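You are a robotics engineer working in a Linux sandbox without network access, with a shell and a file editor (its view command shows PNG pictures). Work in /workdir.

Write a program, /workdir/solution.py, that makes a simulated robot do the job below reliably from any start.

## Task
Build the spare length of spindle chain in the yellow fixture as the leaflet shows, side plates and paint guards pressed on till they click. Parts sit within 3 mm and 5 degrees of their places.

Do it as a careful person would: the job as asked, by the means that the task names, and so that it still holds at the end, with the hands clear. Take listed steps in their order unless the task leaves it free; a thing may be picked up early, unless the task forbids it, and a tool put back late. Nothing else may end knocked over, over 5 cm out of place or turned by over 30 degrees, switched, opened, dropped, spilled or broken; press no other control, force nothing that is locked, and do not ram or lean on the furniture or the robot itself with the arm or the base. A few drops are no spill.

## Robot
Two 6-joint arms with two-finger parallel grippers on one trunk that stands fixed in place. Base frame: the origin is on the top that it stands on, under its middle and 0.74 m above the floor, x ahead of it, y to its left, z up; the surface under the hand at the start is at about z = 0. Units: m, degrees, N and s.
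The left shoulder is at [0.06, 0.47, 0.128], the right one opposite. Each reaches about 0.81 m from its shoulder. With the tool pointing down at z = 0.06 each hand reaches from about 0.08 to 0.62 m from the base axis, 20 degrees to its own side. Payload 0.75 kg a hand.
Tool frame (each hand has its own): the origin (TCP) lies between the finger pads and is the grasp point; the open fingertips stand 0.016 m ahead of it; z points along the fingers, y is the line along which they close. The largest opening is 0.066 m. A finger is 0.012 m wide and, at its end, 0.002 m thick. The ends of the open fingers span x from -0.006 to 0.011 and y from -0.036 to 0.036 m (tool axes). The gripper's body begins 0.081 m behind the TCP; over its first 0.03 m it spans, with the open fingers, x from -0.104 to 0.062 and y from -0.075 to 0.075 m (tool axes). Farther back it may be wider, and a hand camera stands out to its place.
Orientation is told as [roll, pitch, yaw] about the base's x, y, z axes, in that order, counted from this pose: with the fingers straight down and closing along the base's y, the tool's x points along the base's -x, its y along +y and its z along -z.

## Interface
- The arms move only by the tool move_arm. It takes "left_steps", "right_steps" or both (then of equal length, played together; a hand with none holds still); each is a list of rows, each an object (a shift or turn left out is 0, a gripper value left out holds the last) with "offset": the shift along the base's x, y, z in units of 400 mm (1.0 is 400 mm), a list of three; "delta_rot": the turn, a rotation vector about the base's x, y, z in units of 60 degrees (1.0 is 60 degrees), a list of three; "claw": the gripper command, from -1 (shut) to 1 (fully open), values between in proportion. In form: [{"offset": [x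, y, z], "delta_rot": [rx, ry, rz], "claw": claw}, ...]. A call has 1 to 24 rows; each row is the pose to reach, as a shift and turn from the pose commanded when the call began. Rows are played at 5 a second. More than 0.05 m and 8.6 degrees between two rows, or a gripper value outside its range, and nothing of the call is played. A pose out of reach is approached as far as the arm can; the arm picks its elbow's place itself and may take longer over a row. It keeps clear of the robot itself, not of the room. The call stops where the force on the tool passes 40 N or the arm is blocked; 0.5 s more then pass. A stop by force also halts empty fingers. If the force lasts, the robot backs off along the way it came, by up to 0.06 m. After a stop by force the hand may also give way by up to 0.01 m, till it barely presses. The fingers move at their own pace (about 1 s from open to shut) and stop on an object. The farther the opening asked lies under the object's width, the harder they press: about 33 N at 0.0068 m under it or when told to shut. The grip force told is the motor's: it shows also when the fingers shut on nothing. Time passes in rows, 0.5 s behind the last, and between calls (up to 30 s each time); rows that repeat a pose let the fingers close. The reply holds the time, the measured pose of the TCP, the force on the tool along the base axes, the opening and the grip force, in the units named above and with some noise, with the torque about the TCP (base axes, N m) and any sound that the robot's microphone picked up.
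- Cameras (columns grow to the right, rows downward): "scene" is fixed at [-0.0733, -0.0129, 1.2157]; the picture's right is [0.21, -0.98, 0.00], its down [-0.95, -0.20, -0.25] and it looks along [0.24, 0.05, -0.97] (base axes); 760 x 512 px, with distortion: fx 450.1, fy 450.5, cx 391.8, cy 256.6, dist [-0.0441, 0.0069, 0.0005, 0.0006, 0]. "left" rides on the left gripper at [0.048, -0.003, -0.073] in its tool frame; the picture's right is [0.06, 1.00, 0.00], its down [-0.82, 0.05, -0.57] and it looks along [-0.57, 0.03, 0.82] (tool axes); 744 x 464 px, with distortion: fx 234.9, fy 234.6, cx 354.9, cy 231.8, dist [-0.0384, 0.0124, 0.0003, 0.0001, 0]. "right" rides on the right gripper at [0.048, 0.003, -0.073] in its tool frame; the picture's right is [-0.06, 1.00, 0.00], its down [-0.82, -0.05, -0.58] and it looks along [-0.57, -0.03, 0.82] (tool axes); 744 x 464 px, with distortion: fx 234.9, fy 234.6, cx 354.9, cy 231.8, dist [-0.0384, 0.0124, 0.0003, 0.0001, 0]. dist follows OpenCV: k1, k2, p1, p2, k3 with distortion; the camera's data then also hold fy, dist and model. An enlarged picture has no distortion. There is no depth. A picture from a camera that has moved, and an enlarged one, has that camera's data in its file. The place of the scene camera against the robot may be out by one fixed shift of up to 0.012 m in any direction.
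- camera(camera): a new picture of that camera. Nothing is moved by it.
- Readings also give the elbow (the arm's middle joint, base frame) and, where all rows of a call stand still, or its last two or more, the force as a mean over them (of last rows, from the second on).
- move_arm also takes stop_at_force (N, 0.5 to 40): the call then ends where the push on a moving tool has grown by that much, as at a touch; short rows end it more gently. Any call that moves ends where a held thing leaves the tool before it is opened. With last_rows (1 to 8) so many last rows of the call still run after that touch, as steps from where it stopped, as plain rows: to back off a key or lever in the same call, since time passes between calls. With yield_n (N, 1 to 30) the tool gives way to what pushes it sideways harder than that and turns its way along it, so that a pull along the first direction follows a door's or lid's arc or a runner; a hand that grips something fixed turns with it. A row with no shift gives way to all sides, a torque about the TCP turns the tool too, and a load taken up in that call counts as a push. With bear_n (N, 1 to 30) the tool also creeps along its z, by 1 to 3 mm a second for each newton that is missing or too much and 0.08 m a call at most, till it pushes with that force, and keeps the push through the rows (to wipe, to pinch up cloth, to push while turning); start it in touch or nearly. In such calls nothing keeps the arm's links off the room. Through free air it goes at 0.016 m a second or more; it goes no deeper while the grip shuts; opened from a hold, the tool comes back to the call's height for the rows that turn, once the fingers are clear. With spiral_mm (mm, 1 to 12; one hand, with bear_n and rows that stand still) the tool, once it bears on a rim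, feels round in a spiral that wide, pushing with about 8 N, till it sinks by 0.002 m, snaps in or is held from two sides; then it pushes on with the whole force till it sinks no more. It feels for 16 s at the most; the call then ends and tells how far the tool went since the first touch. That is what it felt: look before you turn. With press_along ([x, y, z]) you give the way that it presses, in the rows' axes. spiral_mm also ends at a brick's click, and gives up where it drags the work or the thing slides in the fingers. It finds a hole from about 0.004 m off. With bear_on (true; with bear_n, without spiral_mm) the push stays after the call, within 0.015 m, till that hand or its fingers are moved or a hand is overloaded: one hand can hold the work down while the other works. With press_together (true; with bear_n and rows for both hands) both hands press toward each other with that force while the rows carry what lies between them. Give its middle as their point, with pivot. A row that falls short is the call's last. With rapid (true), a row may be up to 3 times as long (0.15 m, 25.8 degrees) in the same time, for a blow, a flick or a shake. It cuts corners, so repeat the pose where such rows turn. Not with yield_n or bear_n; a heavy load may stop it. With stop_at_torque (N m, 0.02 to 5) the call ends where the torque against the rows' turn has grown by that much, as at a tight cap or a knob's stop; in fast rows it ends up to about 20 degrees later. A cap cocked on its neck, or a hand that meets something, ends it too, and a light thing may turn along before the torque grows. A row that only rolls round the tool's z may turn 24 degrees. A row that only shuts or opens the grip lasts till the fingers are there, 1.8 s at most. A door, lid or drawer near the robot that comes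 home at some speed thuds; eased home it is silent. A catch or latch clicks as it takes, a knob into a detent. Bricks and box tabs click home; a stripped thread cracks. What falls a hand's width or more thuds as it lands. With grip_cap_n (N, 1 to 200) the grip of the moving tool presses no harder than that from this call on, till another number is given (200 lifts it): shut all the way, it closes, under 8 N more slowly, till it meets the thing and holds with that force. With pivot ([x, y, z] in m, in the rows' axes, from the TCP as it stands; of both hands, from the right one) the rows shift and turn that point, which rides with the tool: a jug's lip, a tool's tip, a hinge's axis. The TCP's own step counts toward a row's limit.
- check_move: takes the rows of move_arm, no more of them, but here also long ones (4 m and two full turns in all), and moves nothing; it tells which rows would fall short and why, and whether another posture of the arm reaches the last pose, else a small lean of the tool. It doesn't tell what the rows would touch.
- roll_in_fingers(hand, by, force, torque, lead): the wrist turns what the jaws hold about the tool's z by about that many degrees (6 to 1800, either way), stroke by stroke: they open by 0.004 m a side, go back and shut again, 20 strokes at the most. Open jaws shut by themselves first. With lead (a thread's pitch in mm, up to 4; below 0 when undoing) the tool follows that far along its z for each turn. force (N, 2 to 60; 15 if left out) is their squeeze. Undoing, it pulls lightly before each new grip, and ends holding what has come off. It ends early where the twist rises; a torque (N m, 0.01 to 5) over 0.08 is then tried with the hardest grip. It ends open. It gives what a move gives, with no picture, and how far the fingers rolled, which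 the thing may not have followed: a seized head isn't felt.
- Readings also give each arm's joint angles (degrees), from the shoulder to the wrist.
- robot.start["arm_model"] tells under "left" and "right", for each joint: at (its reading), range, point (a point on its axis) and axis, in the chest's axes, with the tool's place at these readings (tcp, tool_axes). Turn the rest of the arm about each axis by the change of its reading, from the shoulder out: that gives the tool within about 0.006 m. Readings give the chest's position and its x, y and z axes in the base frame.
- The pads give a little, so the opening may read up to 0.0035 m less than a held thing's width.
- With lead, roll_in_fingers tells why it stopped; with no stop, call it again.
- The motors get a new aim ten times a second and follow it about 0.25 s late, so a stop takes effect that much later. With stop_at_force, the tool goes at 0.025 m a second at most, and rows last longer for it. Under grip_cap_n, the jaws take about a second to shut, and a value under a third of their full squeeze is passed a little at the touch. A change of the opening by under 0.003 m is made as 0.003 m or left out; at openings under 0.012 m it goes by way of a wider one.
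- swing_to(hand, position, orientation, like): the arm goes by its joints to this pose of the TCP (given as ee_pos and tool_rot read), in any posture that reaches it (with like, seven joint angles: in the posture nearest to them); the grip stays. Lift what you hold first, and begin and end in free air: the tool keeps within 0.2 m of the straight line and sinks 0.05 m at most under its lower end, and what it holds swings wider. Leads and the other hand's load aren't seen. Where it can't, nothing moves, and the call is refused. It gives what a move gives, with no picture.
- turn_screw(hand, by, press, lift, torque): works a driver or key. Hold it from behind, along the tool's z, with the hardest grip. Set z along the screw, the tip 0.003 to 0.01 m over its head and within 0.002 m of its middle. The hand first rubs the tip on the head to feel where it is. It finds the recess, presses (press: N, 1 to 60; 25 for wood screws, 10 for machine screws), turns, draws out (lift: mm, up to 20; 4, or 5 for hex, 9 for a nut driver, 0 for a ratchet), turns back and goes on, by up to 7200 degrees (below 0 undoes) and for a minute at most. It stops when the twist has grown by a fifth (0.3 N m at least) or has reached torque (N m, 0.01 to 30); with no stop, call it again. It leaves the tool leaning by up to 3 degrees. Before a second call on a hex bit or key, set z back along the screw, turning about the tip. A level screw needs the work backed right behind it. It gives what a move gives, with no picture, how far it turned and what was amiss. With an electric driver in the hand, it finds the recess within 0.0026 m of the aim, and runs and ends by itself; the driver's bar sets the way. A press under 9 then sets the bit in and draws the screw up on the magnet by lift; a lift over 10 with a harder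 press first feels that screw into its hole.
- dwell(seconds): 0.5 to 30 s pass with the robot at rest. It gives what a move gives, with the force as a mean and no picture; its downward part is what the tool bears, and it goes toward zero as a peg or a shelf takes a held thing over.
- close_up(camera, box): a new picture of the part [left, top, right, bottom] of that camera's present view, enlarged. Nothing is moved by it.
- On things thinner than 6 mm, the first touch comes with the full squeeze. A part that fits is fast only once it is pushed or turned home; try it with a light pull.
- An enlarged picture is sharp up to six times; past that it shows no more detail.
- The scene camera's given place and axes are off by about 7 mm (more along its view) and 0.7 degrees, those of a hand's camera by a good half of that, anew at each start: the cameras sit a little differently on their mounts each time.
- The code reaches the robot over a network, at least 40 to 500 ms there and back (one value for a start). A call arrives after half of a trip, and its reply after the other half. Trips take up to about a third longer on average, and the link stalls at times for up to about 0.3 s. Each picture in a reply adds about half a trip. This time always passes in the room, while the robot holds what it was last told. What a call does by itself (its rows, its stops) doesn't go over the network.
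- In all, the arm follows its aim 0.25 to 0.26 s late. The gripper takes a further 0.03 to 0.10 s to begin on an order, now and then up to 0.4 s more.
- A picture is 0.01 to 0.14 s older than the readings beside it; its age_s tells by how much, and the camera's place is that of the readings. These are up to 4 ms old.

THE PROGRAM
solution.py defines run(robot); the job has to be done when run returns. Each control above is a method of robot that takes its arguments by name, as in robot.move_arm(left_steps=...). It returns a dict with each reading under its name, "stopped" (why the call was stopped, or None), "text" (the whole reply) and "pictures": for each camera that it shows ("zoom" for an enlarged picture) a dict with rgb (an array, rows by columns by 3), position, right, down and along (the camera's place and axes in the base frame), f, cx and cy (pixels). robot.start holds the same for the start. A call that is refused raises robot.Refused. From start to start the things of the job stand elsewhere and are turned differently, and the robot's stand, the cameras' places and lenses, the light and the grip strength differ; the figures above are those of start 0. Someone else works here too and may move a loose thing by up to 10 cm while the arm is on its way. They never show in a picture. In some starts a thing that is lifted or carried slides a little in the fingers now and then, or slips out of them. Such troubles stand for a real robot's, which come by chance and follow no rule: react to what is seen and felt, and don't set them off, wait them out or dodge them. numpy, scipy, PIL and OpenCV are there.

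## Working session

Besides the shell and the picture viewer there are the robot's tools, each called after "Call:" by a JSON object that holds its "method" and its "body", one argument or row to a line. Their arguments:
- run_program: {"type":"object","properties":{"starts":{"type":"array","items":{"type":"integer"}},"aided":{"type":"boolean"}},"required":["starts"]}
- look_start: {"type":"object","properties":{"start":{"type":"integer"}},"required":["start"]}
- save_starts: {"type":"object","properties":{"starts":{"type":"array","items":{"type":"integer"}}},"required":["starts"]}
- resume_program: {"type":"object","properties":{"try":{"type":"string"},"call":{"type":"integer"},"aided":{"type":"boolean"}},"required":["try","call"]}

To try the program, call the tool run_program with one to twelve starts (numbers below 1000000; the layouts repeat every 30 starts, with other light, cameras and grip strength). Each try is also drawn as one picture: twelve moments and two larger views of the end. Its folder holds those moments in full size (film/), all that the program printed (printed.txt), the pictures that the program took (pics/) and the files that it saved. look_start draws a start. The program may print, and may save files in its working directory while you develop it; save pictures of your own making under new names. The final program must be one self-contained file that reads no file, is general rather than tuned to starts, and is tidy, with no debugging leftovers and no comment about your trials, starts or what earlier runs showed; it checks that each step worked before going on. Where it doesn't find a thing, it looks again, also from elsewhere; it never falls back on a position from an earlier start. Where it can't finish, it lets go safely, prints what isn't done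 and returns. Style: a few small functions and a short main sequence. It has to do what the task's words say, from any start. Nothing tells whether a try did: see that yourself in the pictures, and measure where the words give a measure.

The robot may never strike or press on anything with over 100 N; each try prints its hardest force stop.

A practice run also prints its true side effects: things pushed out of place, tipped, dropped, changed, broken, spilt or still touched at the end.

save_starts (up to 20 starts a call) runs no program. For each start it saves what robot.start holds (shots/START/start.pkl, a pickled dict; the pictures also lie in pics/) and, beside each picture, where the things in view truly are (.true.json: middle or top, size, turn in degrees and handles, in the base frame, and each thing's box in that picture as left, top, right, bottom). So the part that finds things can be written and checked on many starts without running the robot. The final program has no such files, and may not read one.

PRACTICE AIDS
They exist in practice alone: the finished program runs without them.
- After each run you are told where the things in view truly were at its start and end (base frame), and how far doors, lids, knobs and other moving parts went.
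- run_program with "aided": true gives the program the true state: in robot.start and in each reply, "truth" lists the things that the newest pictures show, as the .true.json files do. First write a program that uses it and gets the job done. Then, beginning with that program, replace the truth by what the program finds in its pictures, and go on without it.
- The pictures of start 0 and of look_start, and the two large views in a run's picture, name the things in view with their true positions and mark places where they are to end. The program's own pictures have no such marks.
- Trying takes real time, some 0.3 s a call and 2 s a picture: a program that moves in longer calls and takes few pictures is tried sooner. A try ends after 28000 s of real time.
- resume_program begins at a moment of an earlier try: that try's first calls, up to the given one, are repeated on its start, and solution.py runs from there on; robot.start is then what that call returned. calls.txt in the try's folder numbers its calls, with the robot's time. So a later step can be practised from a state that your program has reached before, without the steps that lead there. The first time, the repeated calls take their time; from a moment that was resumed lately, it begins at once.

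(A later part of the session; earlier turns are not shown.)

```bash
cd /workdir && cat src/b_parts.py src/i_set.py
```

```text
from b_kin import *
# ---------------------------------------------------------------- the things of the job


def finger_solids(gap):
    """The fingers as the hand's camera sees them, in the tool's frame."""
    tip = [(x, y, 16) for x in (-3, 7) for y in (0, 1.6)]
    waist = [(-13.7, 2.9, -15), (12.8, 2.9, -15), (-13.7, 12, -15), (12.8, 16, -15)]
    root = [(-25, 4, -70), (-25, 24, -70), (18, 4, -70), (28, 5, -48), (28, 23, -48), (20, 24, -70)]
    return [Solid([(x, s * (gap / 2 / MM + y), z) for x, y, z in points], tone)
            for points, tone in ((tip + waist, DARK), (waist + root, None)) for s in (-1, 1)]


class Hold:
    """A way to hold a part.

    The fingers close on the contact point, which lies depth behind their tips, along the part's y turned
    by closing. tilt turns the tool about that line; a positive one brings the camera down. For a flat
    part the tips sink farther, till they touch what it lies on."""

    def __init__(self, contact, closing, width, depth, tilt, cost, sink=0):
        self.contact, self.width, self.cost, self.sink = np.multiply(contact, MM), width * MM, cost, sink * MM
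        self.opening = self.width + 9 * MM
        self.tool = pose(self.contact, np.multiply(closing, DEG)) @ pose(turn=-tilt * DEG * Y) @ DOWN @ pose((-2 * MM, 0, (depth - 16) * MM))


def grips(contact, closing, width, depth, tilts, cost=0.0, sink=0):
    """Holds with these tilts, of which the first is liked best."""
    return [Hold(contact, closing, width, depth, tilt, cost + ((tilt - tilts[0]) / 30) ** 2, sink) for tilt in tilts]


def presses(contact, closings, tilts):
    """Poses in which the lowest edge of the shut fingertips meets the contact point."""
    return np.array([Hold(contact, closing * Z, 0, 0, tilt, 0).tool @ pose(-4 * MM * np.sign(tilt) * X) for closing in closings for tilt in tilts])


class Kind:
    """A sort of thing.

    boxes stand for it in collision checks: middle, half sizes and rounding in mm. rests are the poses in
    which it can lie on the table, and turns the moves that leave it looking the same. holds serve to set
    it in, spare holds only to move it, and presses are poses of the shut fingers that click it home.
    rise is how far above a hold the fingers are clear of it."""

    def __init__(self, name, tone, solids, boxes, rests=(np.eye(4),), turns=spins(2), holds=(), spare=(), presses=None):
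        self.name, self.tone, self.solids, self.boxes = name, tone, solids, np.array(boxes) * MM
        self.rests, self.turns, self.holds, self.spare, self.presses = rests, turns, list(holds), list(spare), presses
        self.shades = {DARK: (1, 0, 0), YELLOW: (0, 0, 1)}.get(tone, (0, 1, name in ('tray', 'leaflet')))
        self.points = np.concatenate([solid.points for solid in solids])
        self.middle = (self.points.min(0) + self.points.max(0)) / 2
        self.rise = 0.08 if self.points[:, 2].max() > 0.1 else 0.045


def lying(height, lean=0.0):
    """The rest of a part on its side, its foot's middle at the height and its top lower by the lean."""
    return pose(height * MM * Z, (90 + lean) * DEG * X)


def pin(u, top):
    return lathe([(3.5, 3.1), (3.5, top - 2.5), (2.25, top)], CHROME, (u, 0))


ENDS = (-17.5, 17.5)
PLATE_BOX = (0, 0, 1.5, 24, 6.5, 0, 1.5)
TILTS = (0, 10, -10, 20, -20, 30, -30, 40, -40, 50, -50, 60, -60)
SPINDLE_TILTS, STEEP_TILTS = (20, 10, 0, 30), np.array([50, 60, 40, 70, 80, 90])

PIN_LINK = Kind(
    'pin link', DARK, link_plate(0, 3, DARK) + [pin(u, 46) for u in ENDS],
    [PLATE_BOX] + [(u, 0, 23, 0, 0, 19.5, 3.5) for u in ENDS], (np.eye(4), lying(8, 6)),
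    holds=grips((0, 0, 16), 90 * Z, 42, 5, TILTS),
    spare=[hold for a in (0, 45, -45) for hold in grips((17.5, 0, 30), a * Z, 7, 6, TILTS, 1)])
ROLLER_LINK = Kind(
    'roller link', DARK, link_plate(0, 3, DARK) + link_plate(15, 18, DARK)
    + [lathe([(7.9, 3), (7.9, 15)], DARK, (u, 0)) for u in ENDS] + [disc(4.7, 18, CHROME, (u, 0)) for u in ENDS],
    [(0, 0, 9, 22, 4.5, 5.5, 3.5)], (np.eye(4), lying(8)),
    holds=grips((0, 0, 16.5), 0 * Z, 11, 8, TILTS[:5]) + grips((0, 0, 12), 90 * Z, 51, 6, TILTS, 0.3),
    spare=[hold for a in (0, 22, -22) for hold in grips((17.5, 0, 12), a * Z, 16, 6, TILTS, 1)])
SIDE_PLATE = Kind(
    'side plate', YELLOW, link_plate(0, 3, YELLOW) + [disc(3.8, 3, GREY, (u, 0)) for u in ENDS], [PLATE_BOX],
    holds=grips((0, 0, 1.5), 0 * Z, 11, 7, TILTS[:9]) + grips((0, 0, 1.5), 90 * Z, 51, 4, TILTS[:9], 1.5)
    + grips((0, 0, 1.5), 0 * Z, 11, -1, TILTS[:5], 2, 5) + grips((0, 0, 1.5), 90 * Z, 51, -1, TILTS[:5], 2.5, 5),
    spare=grips((0, 0, 1.5), 0 * Z, 11, -1, TILTS[5:9], 3, 5) + [Hold((17.5, 0, 1.5), a * Z, 16, -1, 0, 3, 5) for a in (0, 22, -22)],
    presses=presses((0, 0, 3), range(0, 180, 15), TILTS[:5]))
BLACK_SPINDLE = Kind(
    'black spindle', DARK, [lathe(profile, DARK) for profile in ([(7, 0), (7, 22)], [(5.5, 22), (5.5, 117)], [(4, 117), (4, 131.3), (3, 133)])],
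    [(0, 0, 11, 0, 0, 5, 7), (0, 0, 66, 0, 0, 62, 5.5)], (lying(7, 0.9), np.eye(4)), spins(24),
    holds=grips((0, 0, 92), 0 * Z, 11, 8, SPINDLE_TILTS) + grips((0, 0, 107), 0 * Z, 11, 8, SPINDLE_TILTS, 0.7)
    + grips((0, 0, 72), 0 * Z, 11, 8, (40,), 2),
    spare=[hold for side in (1, -1) for hold in grips((0, 0, 72), 0 * Z, 11, 3, side * STEEP_TILTS, 1, 3)])
SILVER_SPINDLE = Kind(
    'silver spindle', CHROME,
    [lathe([(r, a), (r, b)], CHROME) for r, a, b in ((7, 0, 22), (5.5, 22, 33), (9.5, 33, 53), (5.5, 53, 125), (3.5, 125, 157))],
    [(0, 0, 11, 0, 0, 5, 7), (0, 0, 43, 0, 0, 3, 9.7), (0, 0, 78, 0, 0, 75, 5.5)], (lying(12.3, 3.1), np.eye(4)), spins(24),
    holds=grips((0, 0, 100), 0 * Z, 11, 8, SPINDLE_TILTS) + grips((0, 0, 115), 0 * Z, 11, 8, SPINDLE_TILTS, 0.7)
    + grips((0, 0, 72), 0 * Z, 11, 8, (40,), 2),
    spare=[hold for side in (1, -1) for hold in grips((0, 0, 72), 0 * Z, 11, 3, side * STEEP_TILTS, 1, 3)])
GUARD = Kind(
    'paint guard', LIGHT, [lathe([(9.3, 0), (10, 0.7), (10, 22), (7, 25)], LIGHT), lathe([(7, 25), (6, 41), (5, 42)], LIGHT)],
    [(0, 0, 11, 0, 0, 3, 10.3), (0, 0, 32, 0, 0, 4, 7)], (lying(10), np.eye(4)), spins(24),
    holds=grips((0, 0, 14), 0 * Z, 20, 7, (50, 45, 55, 40, 60, 30, 70)) + grips((0, 0, 14), 0 * Z, 20, 7, (-45, -40, -50, -35), 1),
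    spare=[hold for z, width, cost in ((13, 20, 0), (4, 20, 0.6), (33, 13, 0.9)) for side in (90, -90)
           for hold in grips((0, 0, z), 0 * Z, width, 5, np.add(TILTS, side), cost)]
    + [Hold((x, 0, 21), side * X, 42, 3, 0, 1 + abs(x) / 4) for x in (0, 4, -4) for side in (90, -90)],
    presses=presses((0, 0, 42), [0], TILTS[:7]))
SPINDLES = (BLACK_SPINDLE, SILVER_SPINDLE)

# A step of the leaflet, in mm: the places along the fixture, the height of the part's foot there, how far
# it slides down, how closely it must be aimed, and how high it may stay when let go.
Step = namedtuple('Step', 'kind places height entry aim proud')
BLACK_PLACES = (-17.5, 17.5, -87.5, 87.5)
LEAFLET_STEPS = [Step(PIN_LINK, (0, -70, 70), 12, 6, 0.45, 2.3), Step(ROLLER_LINK, (-35, 35, -105, 105), 15, 43, 0.7, 4),
                    Step(SIDE_PLATE, (0, -70, 70), 33, 25, 0.7, 5), Step(SILVER_SPINDLE, (-52.5, 52.5), 36, 22, 0.8, 5),
                    Step(BLACK_SPINDLE, BLACK_PLACES, 36, 22, 0.8, 5), Step(GUARD, BLACK_PLACES, 154, 15, 1.0, 6)]
NEEDED = {step.kind: len(step.places) for step in LEAFLET_STEPS}

FIXTURE = Kind(
    'fixture', YELLOW, [block((-149.3, 149.3), (-29.9, 29.9), (0, 12), YELLOW, 2)]
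    + [block((-132.5, 132.5), (s * 8.4, s * 12.9), (10, 18), YELLOW, 1.2) for s in (-1, 1)]
    + [block((s * a, s * b), (-8.25, 8.25), (14.95, 15), GREY) for s in (-1, 1) for a, b in ((25.8, 44.2), (95.8, 132.5))]
    + [disc(4.55, 14, GREY, (u, v)) for u in (-139.4, 139.4) for v in (-20.9, 20.9)] + [pin(u, 36.2) for u in (-122.5, 122.5)],
    [(0, 0, 6, 148, 28.5, 4.5, 1.5), (0, 0, 15, 131, 12, 1.5, 1.5)] + [(u, 0, 25, 0, 0, 8, 3.5) for u in (-122.5, 122.5)])
RACK_PEGS, TRAY_ROWS = np.arange(-125, 126, 50), (-46, 0, 46)
RACK = Kind('rack', LIGHT, [block((-149, 149), (-24.6, 24.6), (0, 10), LIGHT, 1.5)],
            [(0, 0, 5, 148, 24, 4, 1)] + [(u, 0, 20, 0, 0, 10, 3.5) for u in RACK_PEGS])
TRAY = Kind('tray', LIGHT, [block((-34, 34), (-62, 62), (0, 10), LIGHT, 1.5)]
            + [lathe([(6, 10), (6, 20)], None, (u, v)) for u in ENDS for v in TRAY_ROWS],
            [(0, 0, 5, 33, 61, 4, 1)] + [(u, v, 15, 0, 0, 4, 6) for u in ENDS for v in TRAY_ROWS])
LEAFLET = Kind('leaflet', LIGHT, [Solid([(x + d, y, z) for x, z in ((0, 3), (149, 260)) for y in (-210, 210) for d in (0, 2)], LIGHT)],
               [(50 + 0.577 * z, 0, z / 2 + 8, 50, 212, z / 2 + 8, 1) for z in range(0, 250, 20)], turns=spins(1))
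STANDS = (RACK, TRAY, LEAFLET)
from h_take import *
# ---------------------------------------------------------------- setting a part in

NEAR_SEAT = np.array([(-50, -32, 0), (50, 32, 0), (-50, 32, 0), (50, -32, 0)]) * MM
# One picture tells least about distance, so later attempts aim nearer and farther, in units of a step's aim.
AIMS_ALONG_VIEW = (0, 0, 1.5, -1.5, 3, -3, 0)
PUSHES = (7, 12, 17, 21, 25, 29, 33, 36, 39, 42, 46, 50)
TIPS = 16 * MM * Z


def built(cell, seat):
    """The solids of the fixture and of what sits in it, as seen from a seat."""
    things = [(FIXTURE, np.eye(4))] + [(thing.kind, thing.seat) for thing in cell.seated()]
    return [solid.at(inv(seat) @ T) for kind, T in things for solid in kind.solids]


def locate(cell, hand):
    """Learns more of the arm's errors from a wide picture of the fixture."""
    view, cover = hand.look(), [(hand.held.kind.solids, hand.part())] if hand.held else []
    guesses = [cell.fixture.pose @ pose(along * X) for along in (0, -0.01, 0.01)]
    T, score, weight = best_fit([view], built(cell, np.eye(4)), guesses, [0.006] * 3 + [0.02] * 3, np.array([10, 5, 2.5]) * MM, cover)
    before = hand.tool()  #DEV
    note('locate', score, view=view, items=[(built(cell, np.eye(4)), T)], step=(apply(cell.fixture.pose @ inv(T), before[:3, 3]) - before[:3, 3]) / MM)  #DEV
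    if score > 0.4:
        cell.sight(view, T, weight)
        cell.calibrate(2)
        note('  moved', (hand.tool() - before)[:3, 3] / MM)  #DEV


def find_seat(view, kind, solids, goal, cover, reach):
    """Where the view shows the seat that should be at the goal. A guard's seat is the tip of a spindle, which may lean."""
    goal, score, _ = fit([view], solids, goal, [2 * MM] * 3 + [0.01] * 3, np.array(reach) * MM, cover)
    if kind is GUARD:
        spindle = [solid.at(pose(-118 * MM * Z)) for solid in BLACK_SPINDLE.solids]
        tip, seen, _ = fit([view], spindle, goal, [2 * MM, 2 * MM, 0.5 * MM, 0.01, 0.01, 1e-4], np.array([8, 4, 2, 1]) * MM, cover)
        note('  tip', seen, six(inv(goal) @ tip))  #DEV
        goal = pose(tip[:3, 3] - goal[:3, 3]) @ goal if seen > 0.45 else goal
    note('  seat', score)  #DEV
    return goal


def measure(hand, solids, goal, widely=False):
    """Finds the held part in the fingers and returns the pose of its seat, both from one picture."""
    kind = hand.held.kind
    view = hand.look(np.r_[around(kind, hand.part(), (6 + 8 * widely) * MM), apply(goal, NEAR_SEAT)])
    find_in_fingers(hand, view, [(solids, goal)], widely)
    seen = find_seat(view, kind, solids, goal, [(kind.solids, hand.part())], (6, 3, 1.5, 1)[not widely:])
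    note('measure', view=view, items=[(kind, hand.part()), (solids, seen)], seat=six(inv(goal) @ seen), off=six(inv(seen) @ hand.part()))  #DEV
    return seen


def height(hand, goal):
    """How far the held part is above the goal, in mm."""
    return (hand.part() - goal)[2, 3] / MM


def fits_in(cell, hand, step, goal):
    """Whether the hand can bring what it holds down to the goal."""
    q = joints_for(hand.shoulder, raised(goal, np.array([0, step.entry + 6]) * MM) @ inv(hand.in_hand))
    return np.isfinite(strain(q)).all() and clearance(hand, cell.obstacles(hand), q, hand.gap).min() > -2 * MM


def line_up(cell, hand, step, seat):
    """Carries the held part over the seat, or over another if it no longer fits in there; returns that seat and where it is seen."""
    for _ in range(3):
        cell.move(hand, raised(cell.fixture.pose @ seat, max(step.kind.rise, (step.entry + 25) * MM)) @ inv(hand.in_hand))
        locate(cell, hand)
        goal = measure(hand, built(cell, seat), cell.fixture.pose @ seat, widely=True)
        if fits_in(cell, hand, step, cell.fixture.pose @ seat):
            return seat, goal
        costs, goals = efforts(cell, hand, hand.held, cell.seats(step), inv(hand.in_hand), hand.gap + 9 * MM)
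        note('OTHER SEAT', costs)  #DEV
        if costs.min() == np.inf:
            break
        seat = inv(cell.fixture.pose) @ goals[costs.argmin()]
    raise Trouble(f'a {step.kind.name} sits askew in the fingers')


def slide_down(hand, step, goal):
    """Lowers the part from just above its way in, gently at first."""
    hand.lift((step.entry - 7 - height(hand, goal)) * MM, 0.003)
    note('entered', off=six(inv(goal) @ hand.part()), F=hand.force())  #DEV
    if step.kind is PIN_LINK:
        if height(hand, goal) > 1.5:
            hand.feel_in()
            note('SPIRAL', off=six(inv(goal) @ hand.part()), F=hand.force())  #DEV
    elif height(hand, goal) < step.entry - 3:
        hand.lift((-3 - height(hand, goal)) * MM, 0.005, stop_at_force=12)
        note('down', off=six(inv(goal) @ hand.part()), F=hand.force(), stop=bool(hand.reply['stopped']))  #DEV


def set_in(cell, hand, step, goal):
    """Carries the held part to its seat, lowers it in by sight and lets go."""
    seat, goal = line_up(cell, hand, step, inv(cell.fixture.pose) @ goal)
    thing, solids, hand.clicked = hand.held, built(cell, seat), False
    for along in AIMS_ALONG_VIEW:
        hand.line(raised(goal, (step.entry + 6) * MM) @ inv(hand.in_hand), 0.008)
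        goal = measure(hand, solids, goal)
        aside = along * step.aim * unit((goal - hand.camera(hand.read))[:3, 3] * (1, 1, 0)) + (step.entry + 2.5) * Z
        hand.settle(pose(aside * MM) @ goal @ inv(hand.in_hand), hand.in_hand[:3, 3], step.aim * MM)
        slide_down(hand, step, goal)
        goal = measure(hand, solids, goal)
        if height(hand, goal) < step.proud or hand.clicked:
            let_go(hand)
            return check_seated(cell, hand, thing, solids, goal, seat)
        note('RETRY')  #DEV
        hand.lift((step.entry + 12 - height(hand, goal)) * MM, 0.006)
        goal = measure(hand, solids, goal, widely=True)
        if not fits_in(cell, hand, step, cell.fixture.pose @ seat):
            break
    raise Trouble(f'a {step.kind.name} does not go in')


def check_seated(cell, hand, thing, solids, goal, seat):
    """Makes sure that the part which was let go sits in its place."""
    kind, view = thing.kind, hand.look(around(thing.kind, goal, 0.03))
    goal = find_seat(view, kind, solids, goal, [(kind.solids, goal)], (4, 2, 1))
    T, score, _ = fit([view], kind.solids, goal, [2 * MM] * 3 + [0.05] * 3, np.array([6, 3, 1.5, 1]) * MM, [(solids, goal)])
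    off = inv(goal) @ T
    note('PLACED', kind.name, score, view=view, items=[(kind, T), (solids, goal)], off=six(off))  #DEV
    thing.pose = cell.fixture.pose @ seat @ off
    amiss = norm(off[:2, 3]) > 3 * MM or off[2, 3] > (3 + 2 * (kind is GUARD)) * MM or off[2, 2] < np.cos(7 * DEG)
    if not hand.clicked and (amiss if score > 0.3 else kind is not GUARD):
        raise Trouble(f'a {kind.name} does not sit in its place')
    thing.pose, thing.seat, thing.loose = cell.fixture.pose @ seat, seat, kind.presses is not None and not hand.clicked


def plan_press(cell, thing):
    """The hand, and its pose on the thing, that can press it with the least strain."""
    tools, ways = (thing.kind.turns[:, None] @ thing.kind.presses).reshape(-1, 4, 4), []
    for hand in cell.hands:
        q = joints_for(hand.shoulder, raised(thing.pose @ tools, np.array([[0], [0.02]])))
        costs = strain(q).max(0) + norm(bend(q[0], 30), axis=1) / (3 * DEG) + 8 * norm(tools[:, :2, 2], axis=1)
        costs += cell.doubt * RANDOM.uniform(0, 2, len(costs))
        ways += [(cost, hand, tool, q[:, k]) for k, (cost, tool) in enumerate(zip(costs, tools)) if cost < np.inf]
    for cost, hand, tool, q in sorted(ways, key=lambda way: way[0]):
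        if clearance(hand, cell.obstacles(hand, thing, arms=False), q, 0).min() > 2.5 * MM:
            note('PRESS', thing.kind.name, hand.side, cost, q[0] / DEG, bend(q[0], 30) / DEG)  #DEV
            return hand, tool
    raise Trouble(f'no hand can press a {thing.kind.name}')


def push_till_click(hand, goal):
    """Pushes straight down from a touch at the goal, harder and harder, steering against any drift of the fingertips."""
    touch, q, aside = hand.aim, hand.joints(), np.zeros(3)

    def aims(forces, shifts):
        return joints_for(hand.shoulder, pose(shifts) @ chain(hand.shoulder, touch + bend(q, forces))[-1])

    for force in PUSHES:
        hand.follow(aims([force - 2, force, force], aside), stop_at_force=40)
        miss = hand.miss(goal, TIPS)
        note('push', force, miss=miss / MM, aside=aside / MM, F=hand.force(), heard=hand.reply.get('heard'), stop=bool(hand.reply['stopped']))  #DEV
        if hand.clicked or hand.aim is None or norm(miss) > 0.016:
            break
        aside = aside - 0.5 * miss * (1, 1, 0)
    if hand.aim is not None:
        shares = np.array([0.6, 0.3, 0])
        hand.follow(aims(force * shares, np.outer(shares, aside)))


def press(cell, thing):
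    """Presses a part down with the shut fingertips till it clicks."""
    hand, tool = plan_press(cell, thing)
    cell.move(hand, raised(thing.pose @ tool, 0.02), 0)
    locate(cell, hand)
    seen, others = Thing(thing.kind, thing.pose), [(other.kind.solids, other.pose) for other in cell.seated() if other is not thing]
    for widely, above in ((True, 8 * MM), (False, 2 * MM)):
        if not spot(hand, seen, widely, [3 * MM, 3 * MM, 2 * MM, 0.01, 0.01, 0.01], others) and widely:
            if cell.doubt > 0.5:
                cell.lose(thing)
            raise Trouble(f'a {thing.kind.name} is not seen in its place')
        hand.line(raised(seen.pose @ tool, above), 0.008)
    hand.clicked = False
    hand.settle(raised(seen.pose @ tool, 2 * MM), TIPS, 1.2 * MM)
    hand.lift(-4 * MM, 0.003)
    push_till_click(hand, seen.pose @ tool)
    hand.lift(0.022)
    thing.loose = not hand.clicked
    if thing.loose:
        raise Trouble(f'a {thing.kind.name} has not clicked')
```

```bash
cd /workdir && cat src/f_cell.py src/g_find.py src/j_main.py
```

```text
from e_plan import *
# ---------------------------------------------------------------- the work place

# Tool places, turns about the vertical and tilts from which the table is looked over; the first is the arm's rest.
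VIEWPOINTS = {'left': [((0.31, 0.38, 0.26), 0, 0), ((0.26, 0.14, 0.25), 0, -12), ((0.20, 0.20, 0.25), 180, 5), ((0.27, 0.15, 0.21), -90, 10),
                       ((0.37, 0.22, 0.25), 0, 0), ((0.26, 0.22, 0.24), 80, -15)],
              'right': [((0.30, -0.47, 0.26), 0, 0), ((0.27, -0.10, 0.25), 0, -12), ((0.20, -0.12, 0.25), 180, 5), ((0.27, -0.13, 0.21), 90, 10),
                        ((0.40, -0.12, 0.26), 0, 12)]}
SIGHTING_FLOOR = np.diag(np.square([0.3 * MM] * 3 + [0.1 * DEG] * 3))


def tool_pose(place, yaw, tilt):
    return pose(place, yaw * DEG * Z) @ pose(turn=-tilt * DEG * Y) @ DOWN


class Thing:
    """seat is a part's pose on the fixture once it has been set in; it is loose till nothing more is to be done to it."""

    def __init__(self, kind, T):
        self.kind, self.pose, self.seat, self.loose = kind, T, None, True

    def middle(self):
        return apply(self.pose, self.kind.middle)


class Cell:
    """The robot and what is known of the things around it.

    vacated lists the kinds and poses of parts that are gone from there, upset the kinds of which one was lost.
    doubt grows while a step keeps failing, and lets chance into the choice of a way."""

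    def __init__(self, robot):
        self.hands = [Hand(robot, side) for side in ('left', 'right')]
        self.fixture, self.things, self.sightings, self.fences, self.border = None, [], [], [], None
        self.vacated, self.upset, self.doubt = [], [], 0.0

    def other(self, hand):
        return self.hands[hand is self.hands[0]]

    def all(self, kind):
        return [thing for thing in self.things if thing.kind is kind]

    def free(self, kind):
        return [thing for thing in self.all(kind) if thing.seat is None]

    def seated(self):
        return [thing for thing in self.things if thing.seat is not None]

    def missing(self):
        return [kind for kind in NEEDED if len(self.all(kind)) < NEEDED[kind]]

    def lose(self, thing):
        self.things.remove(thing)
        self.vacated.append((thing.kind, thing.pose))
        self.upset.append(thing.kind)

    def seats(self, step):
        """The poses that a step of the leaflet has still to fill."""
        taken = [thing.seat[0, 3] for thing in self.all(step.kind) if thing.seat is not None]
        return [self.fixture.pose @ pose((u * MM, 0, step.height * MM)) for u in step.places if all(abs(u * MM - t) > 0.01 for t in taken)]

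    def cover(self):
        """The tall things, which may hide others."""
        return [(thing.kind.solids, thing.pose) for thing in self.things if thing.kind in SPINDLES]

    def standing(self, without=()):
        """The boxes of all that stands on the table."""
        return ROOM + self.fences + [(thing.pose, thing.kind.boxes) for thing in self.things if thing not in without]

    def obstacles(self, hand, without=None, arms=True):
        unseen = [] if all(self.all(kind) for kind in STANDS) else UNSEEN
        return Obstacles(TOP + self.standing((without, hand.held)) + unseen + (arm_boxes(self.other(hand)) if arms else []))

    def move(self, hand, goal, gap=None):
        """Takes the tool to the goal on a clear way, the other arm having gone to its rest."""
        self.rest(self.other(hand))
        self.travel(hand, goal, gap)

    def resting(self, hand):
        return norm(hand.miss(tool_pose(*VIEWPOINTS[hand.side][0]), np.zeros(3))) < 0.05

    def rest(self, hand):
        if not self.resting(hand):
            self.travel(hand, tool_pose(*VIEWPOINTS[hand.side][0]))

    def travel(self, hand, goal, gap=None):
        hand.lag = np.zeros(6)
        slid = [hand.in_hand, hand.in_hand @ pose(-0.015 * Z)] if hand.held else []
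        load = np.concatenate([np.zeros((0, 4))] + [balls_of(hand.held.kind, T) for T in slid])
        hand.play(find_path(hand, self.obstacles(hand), joints_for(hand.shoulder, goal), max(hand.gap, gap or 0), load), gap)

    def sight(self, view, T, weight):
        """Notes where a view shows the fixture."""
        self.sightings.append((view.hand, view.joints, inv(view.camera()) @ T, inv(inv(weight + 1e-3 * np.eye(6)) + SIGHTING_FLOOR)))

    def calibrate(self, rounds=3):
        """Finds the arms' errors and the fixture's place that explain all sightings best."""
        x = np.r_[twist(self.fixture.pose)[[0, 1, 5]], self.hands[0].errors, self.hands[1].errors]
        prior = np.diag(np.r_[0.0, 0, 0, ARM_SPREAD ** -2, ARM_SPREAD ** -2])
        for _ in range(rounds):
            trials = x + 1e-6 * np.eye(len(x) + 1, len(x), -1)
            fixtures, A, b = pose(trials[:, :3] * (1, 1, 0), trials[:, :3] * Z), prior.copy(), -prior @ x
            for hand, read, seen, weight in self.sightings:
                errors = np.split(trials[:, 3:], 2, axis=1)[self.hands.index(hand)]
                misses = twist(inv(hand.camera(read, errors) @ seen) @ fixtures)
                J, W = (misses[1:] - misses[0]).T * 1e6, weight / (1 + misses[0] @ weight @ misses[0] / 12)
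                A, b = A + J.T @ W @ J, b - J.T @ W @ misses[0]
            x = x + np.linalg.solve(A, b)
        self.fixture.pose = pose(x[:3] * (1, 1, 0), x[:3] * Z)
        self.hands[0].errors, self.hands[1].errors = np.split(x[3:], 2)
        for thing in self.seated():
            thing.pose = self.fixture.pose @ thing.seat


def find_fingertips(hand):
    """Sets where the camera sits on the hand from a picture of the open fingers."""
    view = hand.look(apply(hand.tool(), np.array([(0, -50, 16), (0, 50, 16), (25, 0, 16), (-15, 0, 0)]) * MM))
    fingers, view.fingers, tool = view.fingers, [], view.camera() @ inv(hand.mount())
    T, score, _ = fit([view], fingers, tool, [4 * MM] * 3 + [1e-4] * 3, np.array([12, 6, 3, 1]) * MM)
    hand.shift = hand.shift - (inv(tool) @ T)[:3, 3]
    return score
from f_cell import *
# ---------------------------------------------------------------- finding things

LEVEL = np.array([10 * MM, 10 * MM, 1 * MM, 0.01, 0.01, 0.3])


def nearest_turn(kind, T, like):
    """Of the poses that look the same as T, the one nearest to like."""
    options = T @ kind.turns
    return options[norm(twist(inv(like) @ options)[:, 3:], axis=1).argmin()]


def area(x_low, x_high, y_low, y_high):
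    return (TABLE[..., 0] > x_low) & (TABLE[..., 0] < x_high) & (TABLE[..., 1] > y_low) & (TABLE[..., 1] < y_high)


def register(cell, views):
    """Finds the fixture in the views, and by it the errors of the arms."""
    known = len(cell.sightings)
    for view in views:
        guesses = [cell.fixture.pose] if cell.fixture else []
        if not any(sighting[0] is view.hand for sighting in cell.sightings):
            guesses += matches(top_view([view], 12 * MM), FIXTURE, np.eye(4), area(0.1, 0.42, -0.2, 0.3), 2)
        fits = [fit([view], FIXTURE.solids, T, [0.02] * 3 + [0.06] * 3, np.array([20, 12, 6, 3]) * MM) for T in guesses]
        T, score, weight = max(fits, key=lambda found: found[1], default=(None, 0, None))
        if score > 0.55:
            cell.fixture = cell.fixture or Thing(FIXTURE, T)
            cell.sight(view, nearest_turn(FIXTURE, T, cell.fixture.pose), weight)
            cell.calibrate()
    if cell.fixture:
        del cell.sightings[known:]
        for view in views:
            T, score, weight = fit([view], FIXTURE.solids, cell.fixture.pose, [0.005] * 3 + [0.02] * 3, np.array([8, 4, 2]) * MM)
            if score > 0.55:
                cell.sight(view, T, weight)
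        cell.calibrate()


def examine(views, kind, T, cover=()):
    """Lays a thing that rests near T on the views; returns its pose and how good the match is, up to 1."""
    good = [view for view in views if view.shows(apply(inv(view.camera()) @ T, kind.points)).mean() > 0.3
            and norm(view.camera()[:3, 3] - T[:3, 3]) < 2.2 * view.camera()[2, 3]]
    T, score, _ = fit(good, kind.solids, T, LEVEL, np.array([9, 5, 2]) * MM, cover, level_frame(kind, T))
    colour = score - agreement(good, BLACK_SPINDLE, T, cover) if kind is SILVER_SPINDLE else agreement(good, kind, T, cover)
    return T, (score + colour) / 2 * (1 if len(good) > 1 else 0.85)


def free_cells(cell):
    """The cells of the table that are ours and on which nothing known stands."""
    free = Obstacles(cell.standing()).distance(TABLE[::2, ::2] + 10 * MM * Z) > 4 * MM
    return free.repeat(2, 0).repeat(2, 1)[:len(TABLE), :TABLE.shape[1]] & (TABLE[..., 1] > cell.border - 0.02)


def find_border(cell, top):
    """Fences off what lies beyond the yellow line to the right."""
    yellow = top[..., 2].mean(0) * (TABLE[0, :, 1] < -0.15)
    cell.border = TABLE[0, yellow.argmax(), 1] if yellow.max() > 0.25 else TABLE[0, 0, 1]
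    boxes = np.array([(450, -125, 0, 270, 100, 25, 1), (450, -150, 0, 270, 100, 95, 1), (620, -150, 0, 120, 100, 260, 1)])
    cell.fences = [(pose(cell.border * Y), boxes * MM)]


def find_stand(cell, views, top, kind, allowed, before):
    """Adds the rack, the tray or the leaflet; if the views do not show it, it stays where it was known before."""
    found = [examine(views, kind, T, cell.cover()) for T in before + matches(top, kind, np.eye(4), allowed & free_cells(cell), 3)]
    for T, _ in sorted(found, key=lambda match: -match[1])[:1]:
        found += [examine(views, kind, T @ pose(way * np.ptp(kind.points, axis=0) / 15), cell.cover()) for way in (X, -X, Y, -Y)]
    T, quality = max(found + [(T, 0.36) for T in before], key=lambda match: match[1], default=(None, 0))
    if quality > 0.35:
        cell.things.append(Thing(kind, T))
        cell.things[-1].quality = quality  #DEV


def slots(cell):
    """The kinds and poses of the parts that the tray and the rack may hold."""
    return ([(SIDE_PLATE, tray.pose @ pose((0, v * MM, 20 * MM))) for tray in cell.all(TRAY) for v in TRAY_ROWS]
            + [(kind, rack.pose @ pose((u * MM, 0, 10 * MM))) for rack in cell.all(RACK) for u in RACK_PEGS for kind in SPINDLES])


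def claimed(cell, thing):
    """Whether a known part is already where the thing would be."""
    loose = [other for kind in NEEDED for other in cell.free(kind)]
    room = Obstacles(ROOM + [(other.pose, other.kind.boxes) for other in loose]).room(balls_of(thing.kind, thing.pose))
    return room < -3 * MM or any(norm(other.middle() - thing.middle()) < 0.012 for other in loose + cell.all(thing.kind))


def find_parts(cell, views, likely, possible):
    """Adds the parts that the views show near the guesses, the best matches first, till their numbers are full.

    Likely places need less evidence, and places that a part was seen to have left need more."""
    found = []
    for k, (kind, guess) in enumerate(likely + possible):
        if kind in cell.missing():
            T, quality = examine(views, kind, guess, cell.cover())
            left = any(other is kind and norm(apply(T, kind.middle) - apply(was, kind.middle)) < 0.015 for other, was in cell.vacated)
            found.append((kind, T, quality + 0.12 * (k < len(likely)) - 0.12 * left))
    cell.found = getattr(cell, 'found', []) + found  #DEV
    for kind, T, quality in sorted(found, key=lambda match: -match[2]):
        if quality > 0.42 and kind in cell.missing() and not claimed(cell, Thing(kind, T)):
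            cell.things.append(Thing(kind, T))
            cell.things[-1].quality = quality  #DEV


def take_stock(cell, views):
    """Finds all anew that is not yet on the fixture."""
    top, known = top_view(views, 5 * MM), [(thing.kind, thing.pose) for thing in cell.things if thing.seat is None]
    if cell.border is None:
        find_border(cell, top)
    cell.things = [cell.fixture] + cell.seated()
    for kind, allowed in zip(STANDS, (area(0.2, 0.7, -1, 1), area(0, 0.5, -1, 1), area(0.4, 0.7, -0.2, 0.55))):
        find_stand(cell, views, top, kind, allowed, [T for other, T in known if other is kind])
    find_parts(cell, views, [slot for slot in slots(cell) if slot[0] not in cell.upset], [])
    free = free_cells(cell)
    guesses = cell.vacated[-2:] + [(step.kind, T) for step in LEAFLET_STEPS if step.kind in cell.upset for T in cell.seats(step)]
    for kind in cell.missing():
        allowed = free & ((abs(TABLE[..., 1] - cell.border) > 0.012) | (kind is not SIDE_PLATE))
        rests = kind.rests if kind in cell.upset else kind.rests[:kind in (PIN_LINK, ROLLER_LINK, GUARD)]
        guesses += [(kind, T) for rest in rests for T in matches(top, kind, rest, allowed, 10)]
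    find_parts(cell, views, known + [slot for slot in slots(cell) if slot[0] in cell.upset], guesses)
    return top  #DEV


def look_over(cell, hand, scatter):
    """Pictures from the hand's viewpoints, shifted by up to scatter and raised where something stands in the way."""
    views = []
    for place, yaw, tilt in VIEWPOINTS[hand.side][1:] + VIEWPOINTS[hand.side][:hand.side == 'left']:
        shifts = scatter * RANDOM.uniform(-1, 1, (20, 3))
        goals = np.array([tool_pose(np.add(place, (dx, dy, 0.004 * k)), yaw + 500 * turn, tilt) for k, (dx, dy, turn) in enumerate(shifts)])
        q = joints_for(hand.shoulder, goals)
        good = np.isfinite(strain(q)) & (clearance(hand, cell.obstacles(hand, arms=False), q, OPEN) > 0.015)
        if good.any():
            cell.move(hand, goals[good][0], OPEN)
            if not hand.shift.any():
                find_fingertips(hand)
            views.append(hand.look())
    return views


def survey(cell):
    """Looks the table over, and again from elsewhere if something is not found."""
    views = []
    for again in (bool(cell.fixture), True):
        views += [view for hand in cell.hands for view in look_over(cell, hand, 0.06 * again)]
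        if not all(any(sighting[0] is hand for sighting in cell.sightings) for hand in cell.hands):
            register(cell, views)
        if cell.fixture:
            take_stock(cell, views)
            note('stock', [(thing.kind.name[:3], *np.round(thing.middle() * 1000).astype(int).tolist(), round(float(getattr(thing, 'quality', 0)), 2)) for thing in cell.things if thing.seat is None])  #DEV
            dump((cell, views), 'survey%d.pkl' % cell.hands[0].robot.n)  #DEV
            if not cell.missing() and all(cell.all(kind) for kind in STANDS):
                return
from i_set import *
# ---------------------------------------------------------------- the job


def foreseen(cell):
    """The cell as it will be when only the guards are left."""
    later = copy(cell)
    later.things = ([thing for thing in cell.things if thing.kind in (FIXTURE, GUARD, *STANDS) or thing.seat is not None]
                    + [Thing(step.kind, T) for step in LEAFLET_STEPS[:-1] for T in cell.seats(step)])
    return later


def move_aside(cell, later, things, goals, limit):
    """Lays one of the things where it is easier to take; tells whether there was a way to."""
    plan = min((find_detour(cell, later, thing, goals, limit) for thing in things), key=lambda plan: plan.cost, default=Plan())
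    if plan.hand:
        take(cell, plan)
        lay_down(cell, plan.hand, plan.goal)
    return bool(plan.hand)


def free_a_guard(cell):
    """Moves a guard that the chain would box in; tells whether there was one."""
    later = foreseen(cell)
    boxed = [guard for guard in cell.all(GUARD) if best_plan(later, [guard], [guard.pose], GUARD.holds + GUARD.spare).cost > AWKWARD]
    return move_aside(cell, later, boxed, cell.seats(LEAFLET_STEPS[-1]), AWKWARD)


def advance(cell, step):
    """Does the next thing that a step of the leaflet needs."""
    for thing in cell.all(step.kind):
        if thing.seat is not None and thing.loose:
            return press(cell, thing)
    if step.kind in cell.missing() or not all(cell.all(kind) for kind in STANDS):
        survey(cell)
    if not cell.free(step.kind):
        raise Trouble(f'a {step.kind.name} is not to be found')
    if step.kind is not GUARD and free_a_guard(cell):
        return
    plan = best_plan(cell, cell.free(step.kind), cell.seats(step), step.kind.holds)
    if plan.cost > AWKWARD and move_aside(cell, cell, cell.free(step.kind), cell.seats(step), plan.cost - 2):
        return
    if not plan.hand:
        raise Trouble(f'no hand can bring a {step.kind.name} to its place')
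    take(cell, plan)
    set_in(cell, plan.hand, step, plan.goal)


def recover(cell):
    """Lifts the hands clear, lays down what they still hold and takes them to their rests."""
    for hand in cell.hands:
        if hand.held:
            hand.set_gap(0)
            if hand.gap < 2 * MM:
                cell.lose(hand.held)
                hand.held = None
        if clearance(hand, cell.obstacles(hand), hand.joints()[None], hand.gap)[0] < 0.02:
            hand.lift(0.04)
        if hand.held:
            put_away(cell, hand)
    for hand in cell.hands[::-1]:
        cell.rest(hand)


def persist(cell, done, action, tries=12):
    """Repeats an action till its work is done, recovering from what goes wrong; tells whether it was done."""
    failed = False
    while tries > 0 and not done():
        dump(cell, 'cell%d.pkl' % cell.hands[0].robot.n)  #DEV
        try:
            if failed:
                recover(cell)
            failed = False
            action()
            cell.doubt = 0.0
        except (Trouble, ValueError, cell.hands[0].robot.Refused) as trouble:
            print('Trying again:', trouble)
            note('TROUBLE', trouble, '' if isinstance(trouble, Trouble) else traceback.format_exc())  #DEV
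            failed, cell.doubt = True, min(cell.doubt + 0.5, 3)
        tries -= 1 if failed else 0.15
    return done()


def left_to_do(cell, step):
    return len(step.places) - sum(not thing.loose for thing in cell.all(step.kind))


def run(robot):
    robot = start(robot)  #DEV
    cell = Cell(robot)
    cell = resumed(robot) or cell  #DEV
    if persist(cell, lambda: cell.fixture, lambda: survey(cell), 1.5):
        for step in LEAFLET_STEPS:
            if not persist(cell, lambda: not left_to_do(cell, step), lambda: advance(cell, step)):
                break
    persist(cell, lambda: all(not hand.held and cell.resting(hand) for hand in cell.hands), lambda: recover(cell), 4)
    undone = [f'{left_to_do(cell, step)} x {step.kind.name}' for step in LEAFLET_STEPS if left_to_do(cell, step)]
    print('Not done: ' + ', '.join(undone) if undone else 'The chain is built.')
```

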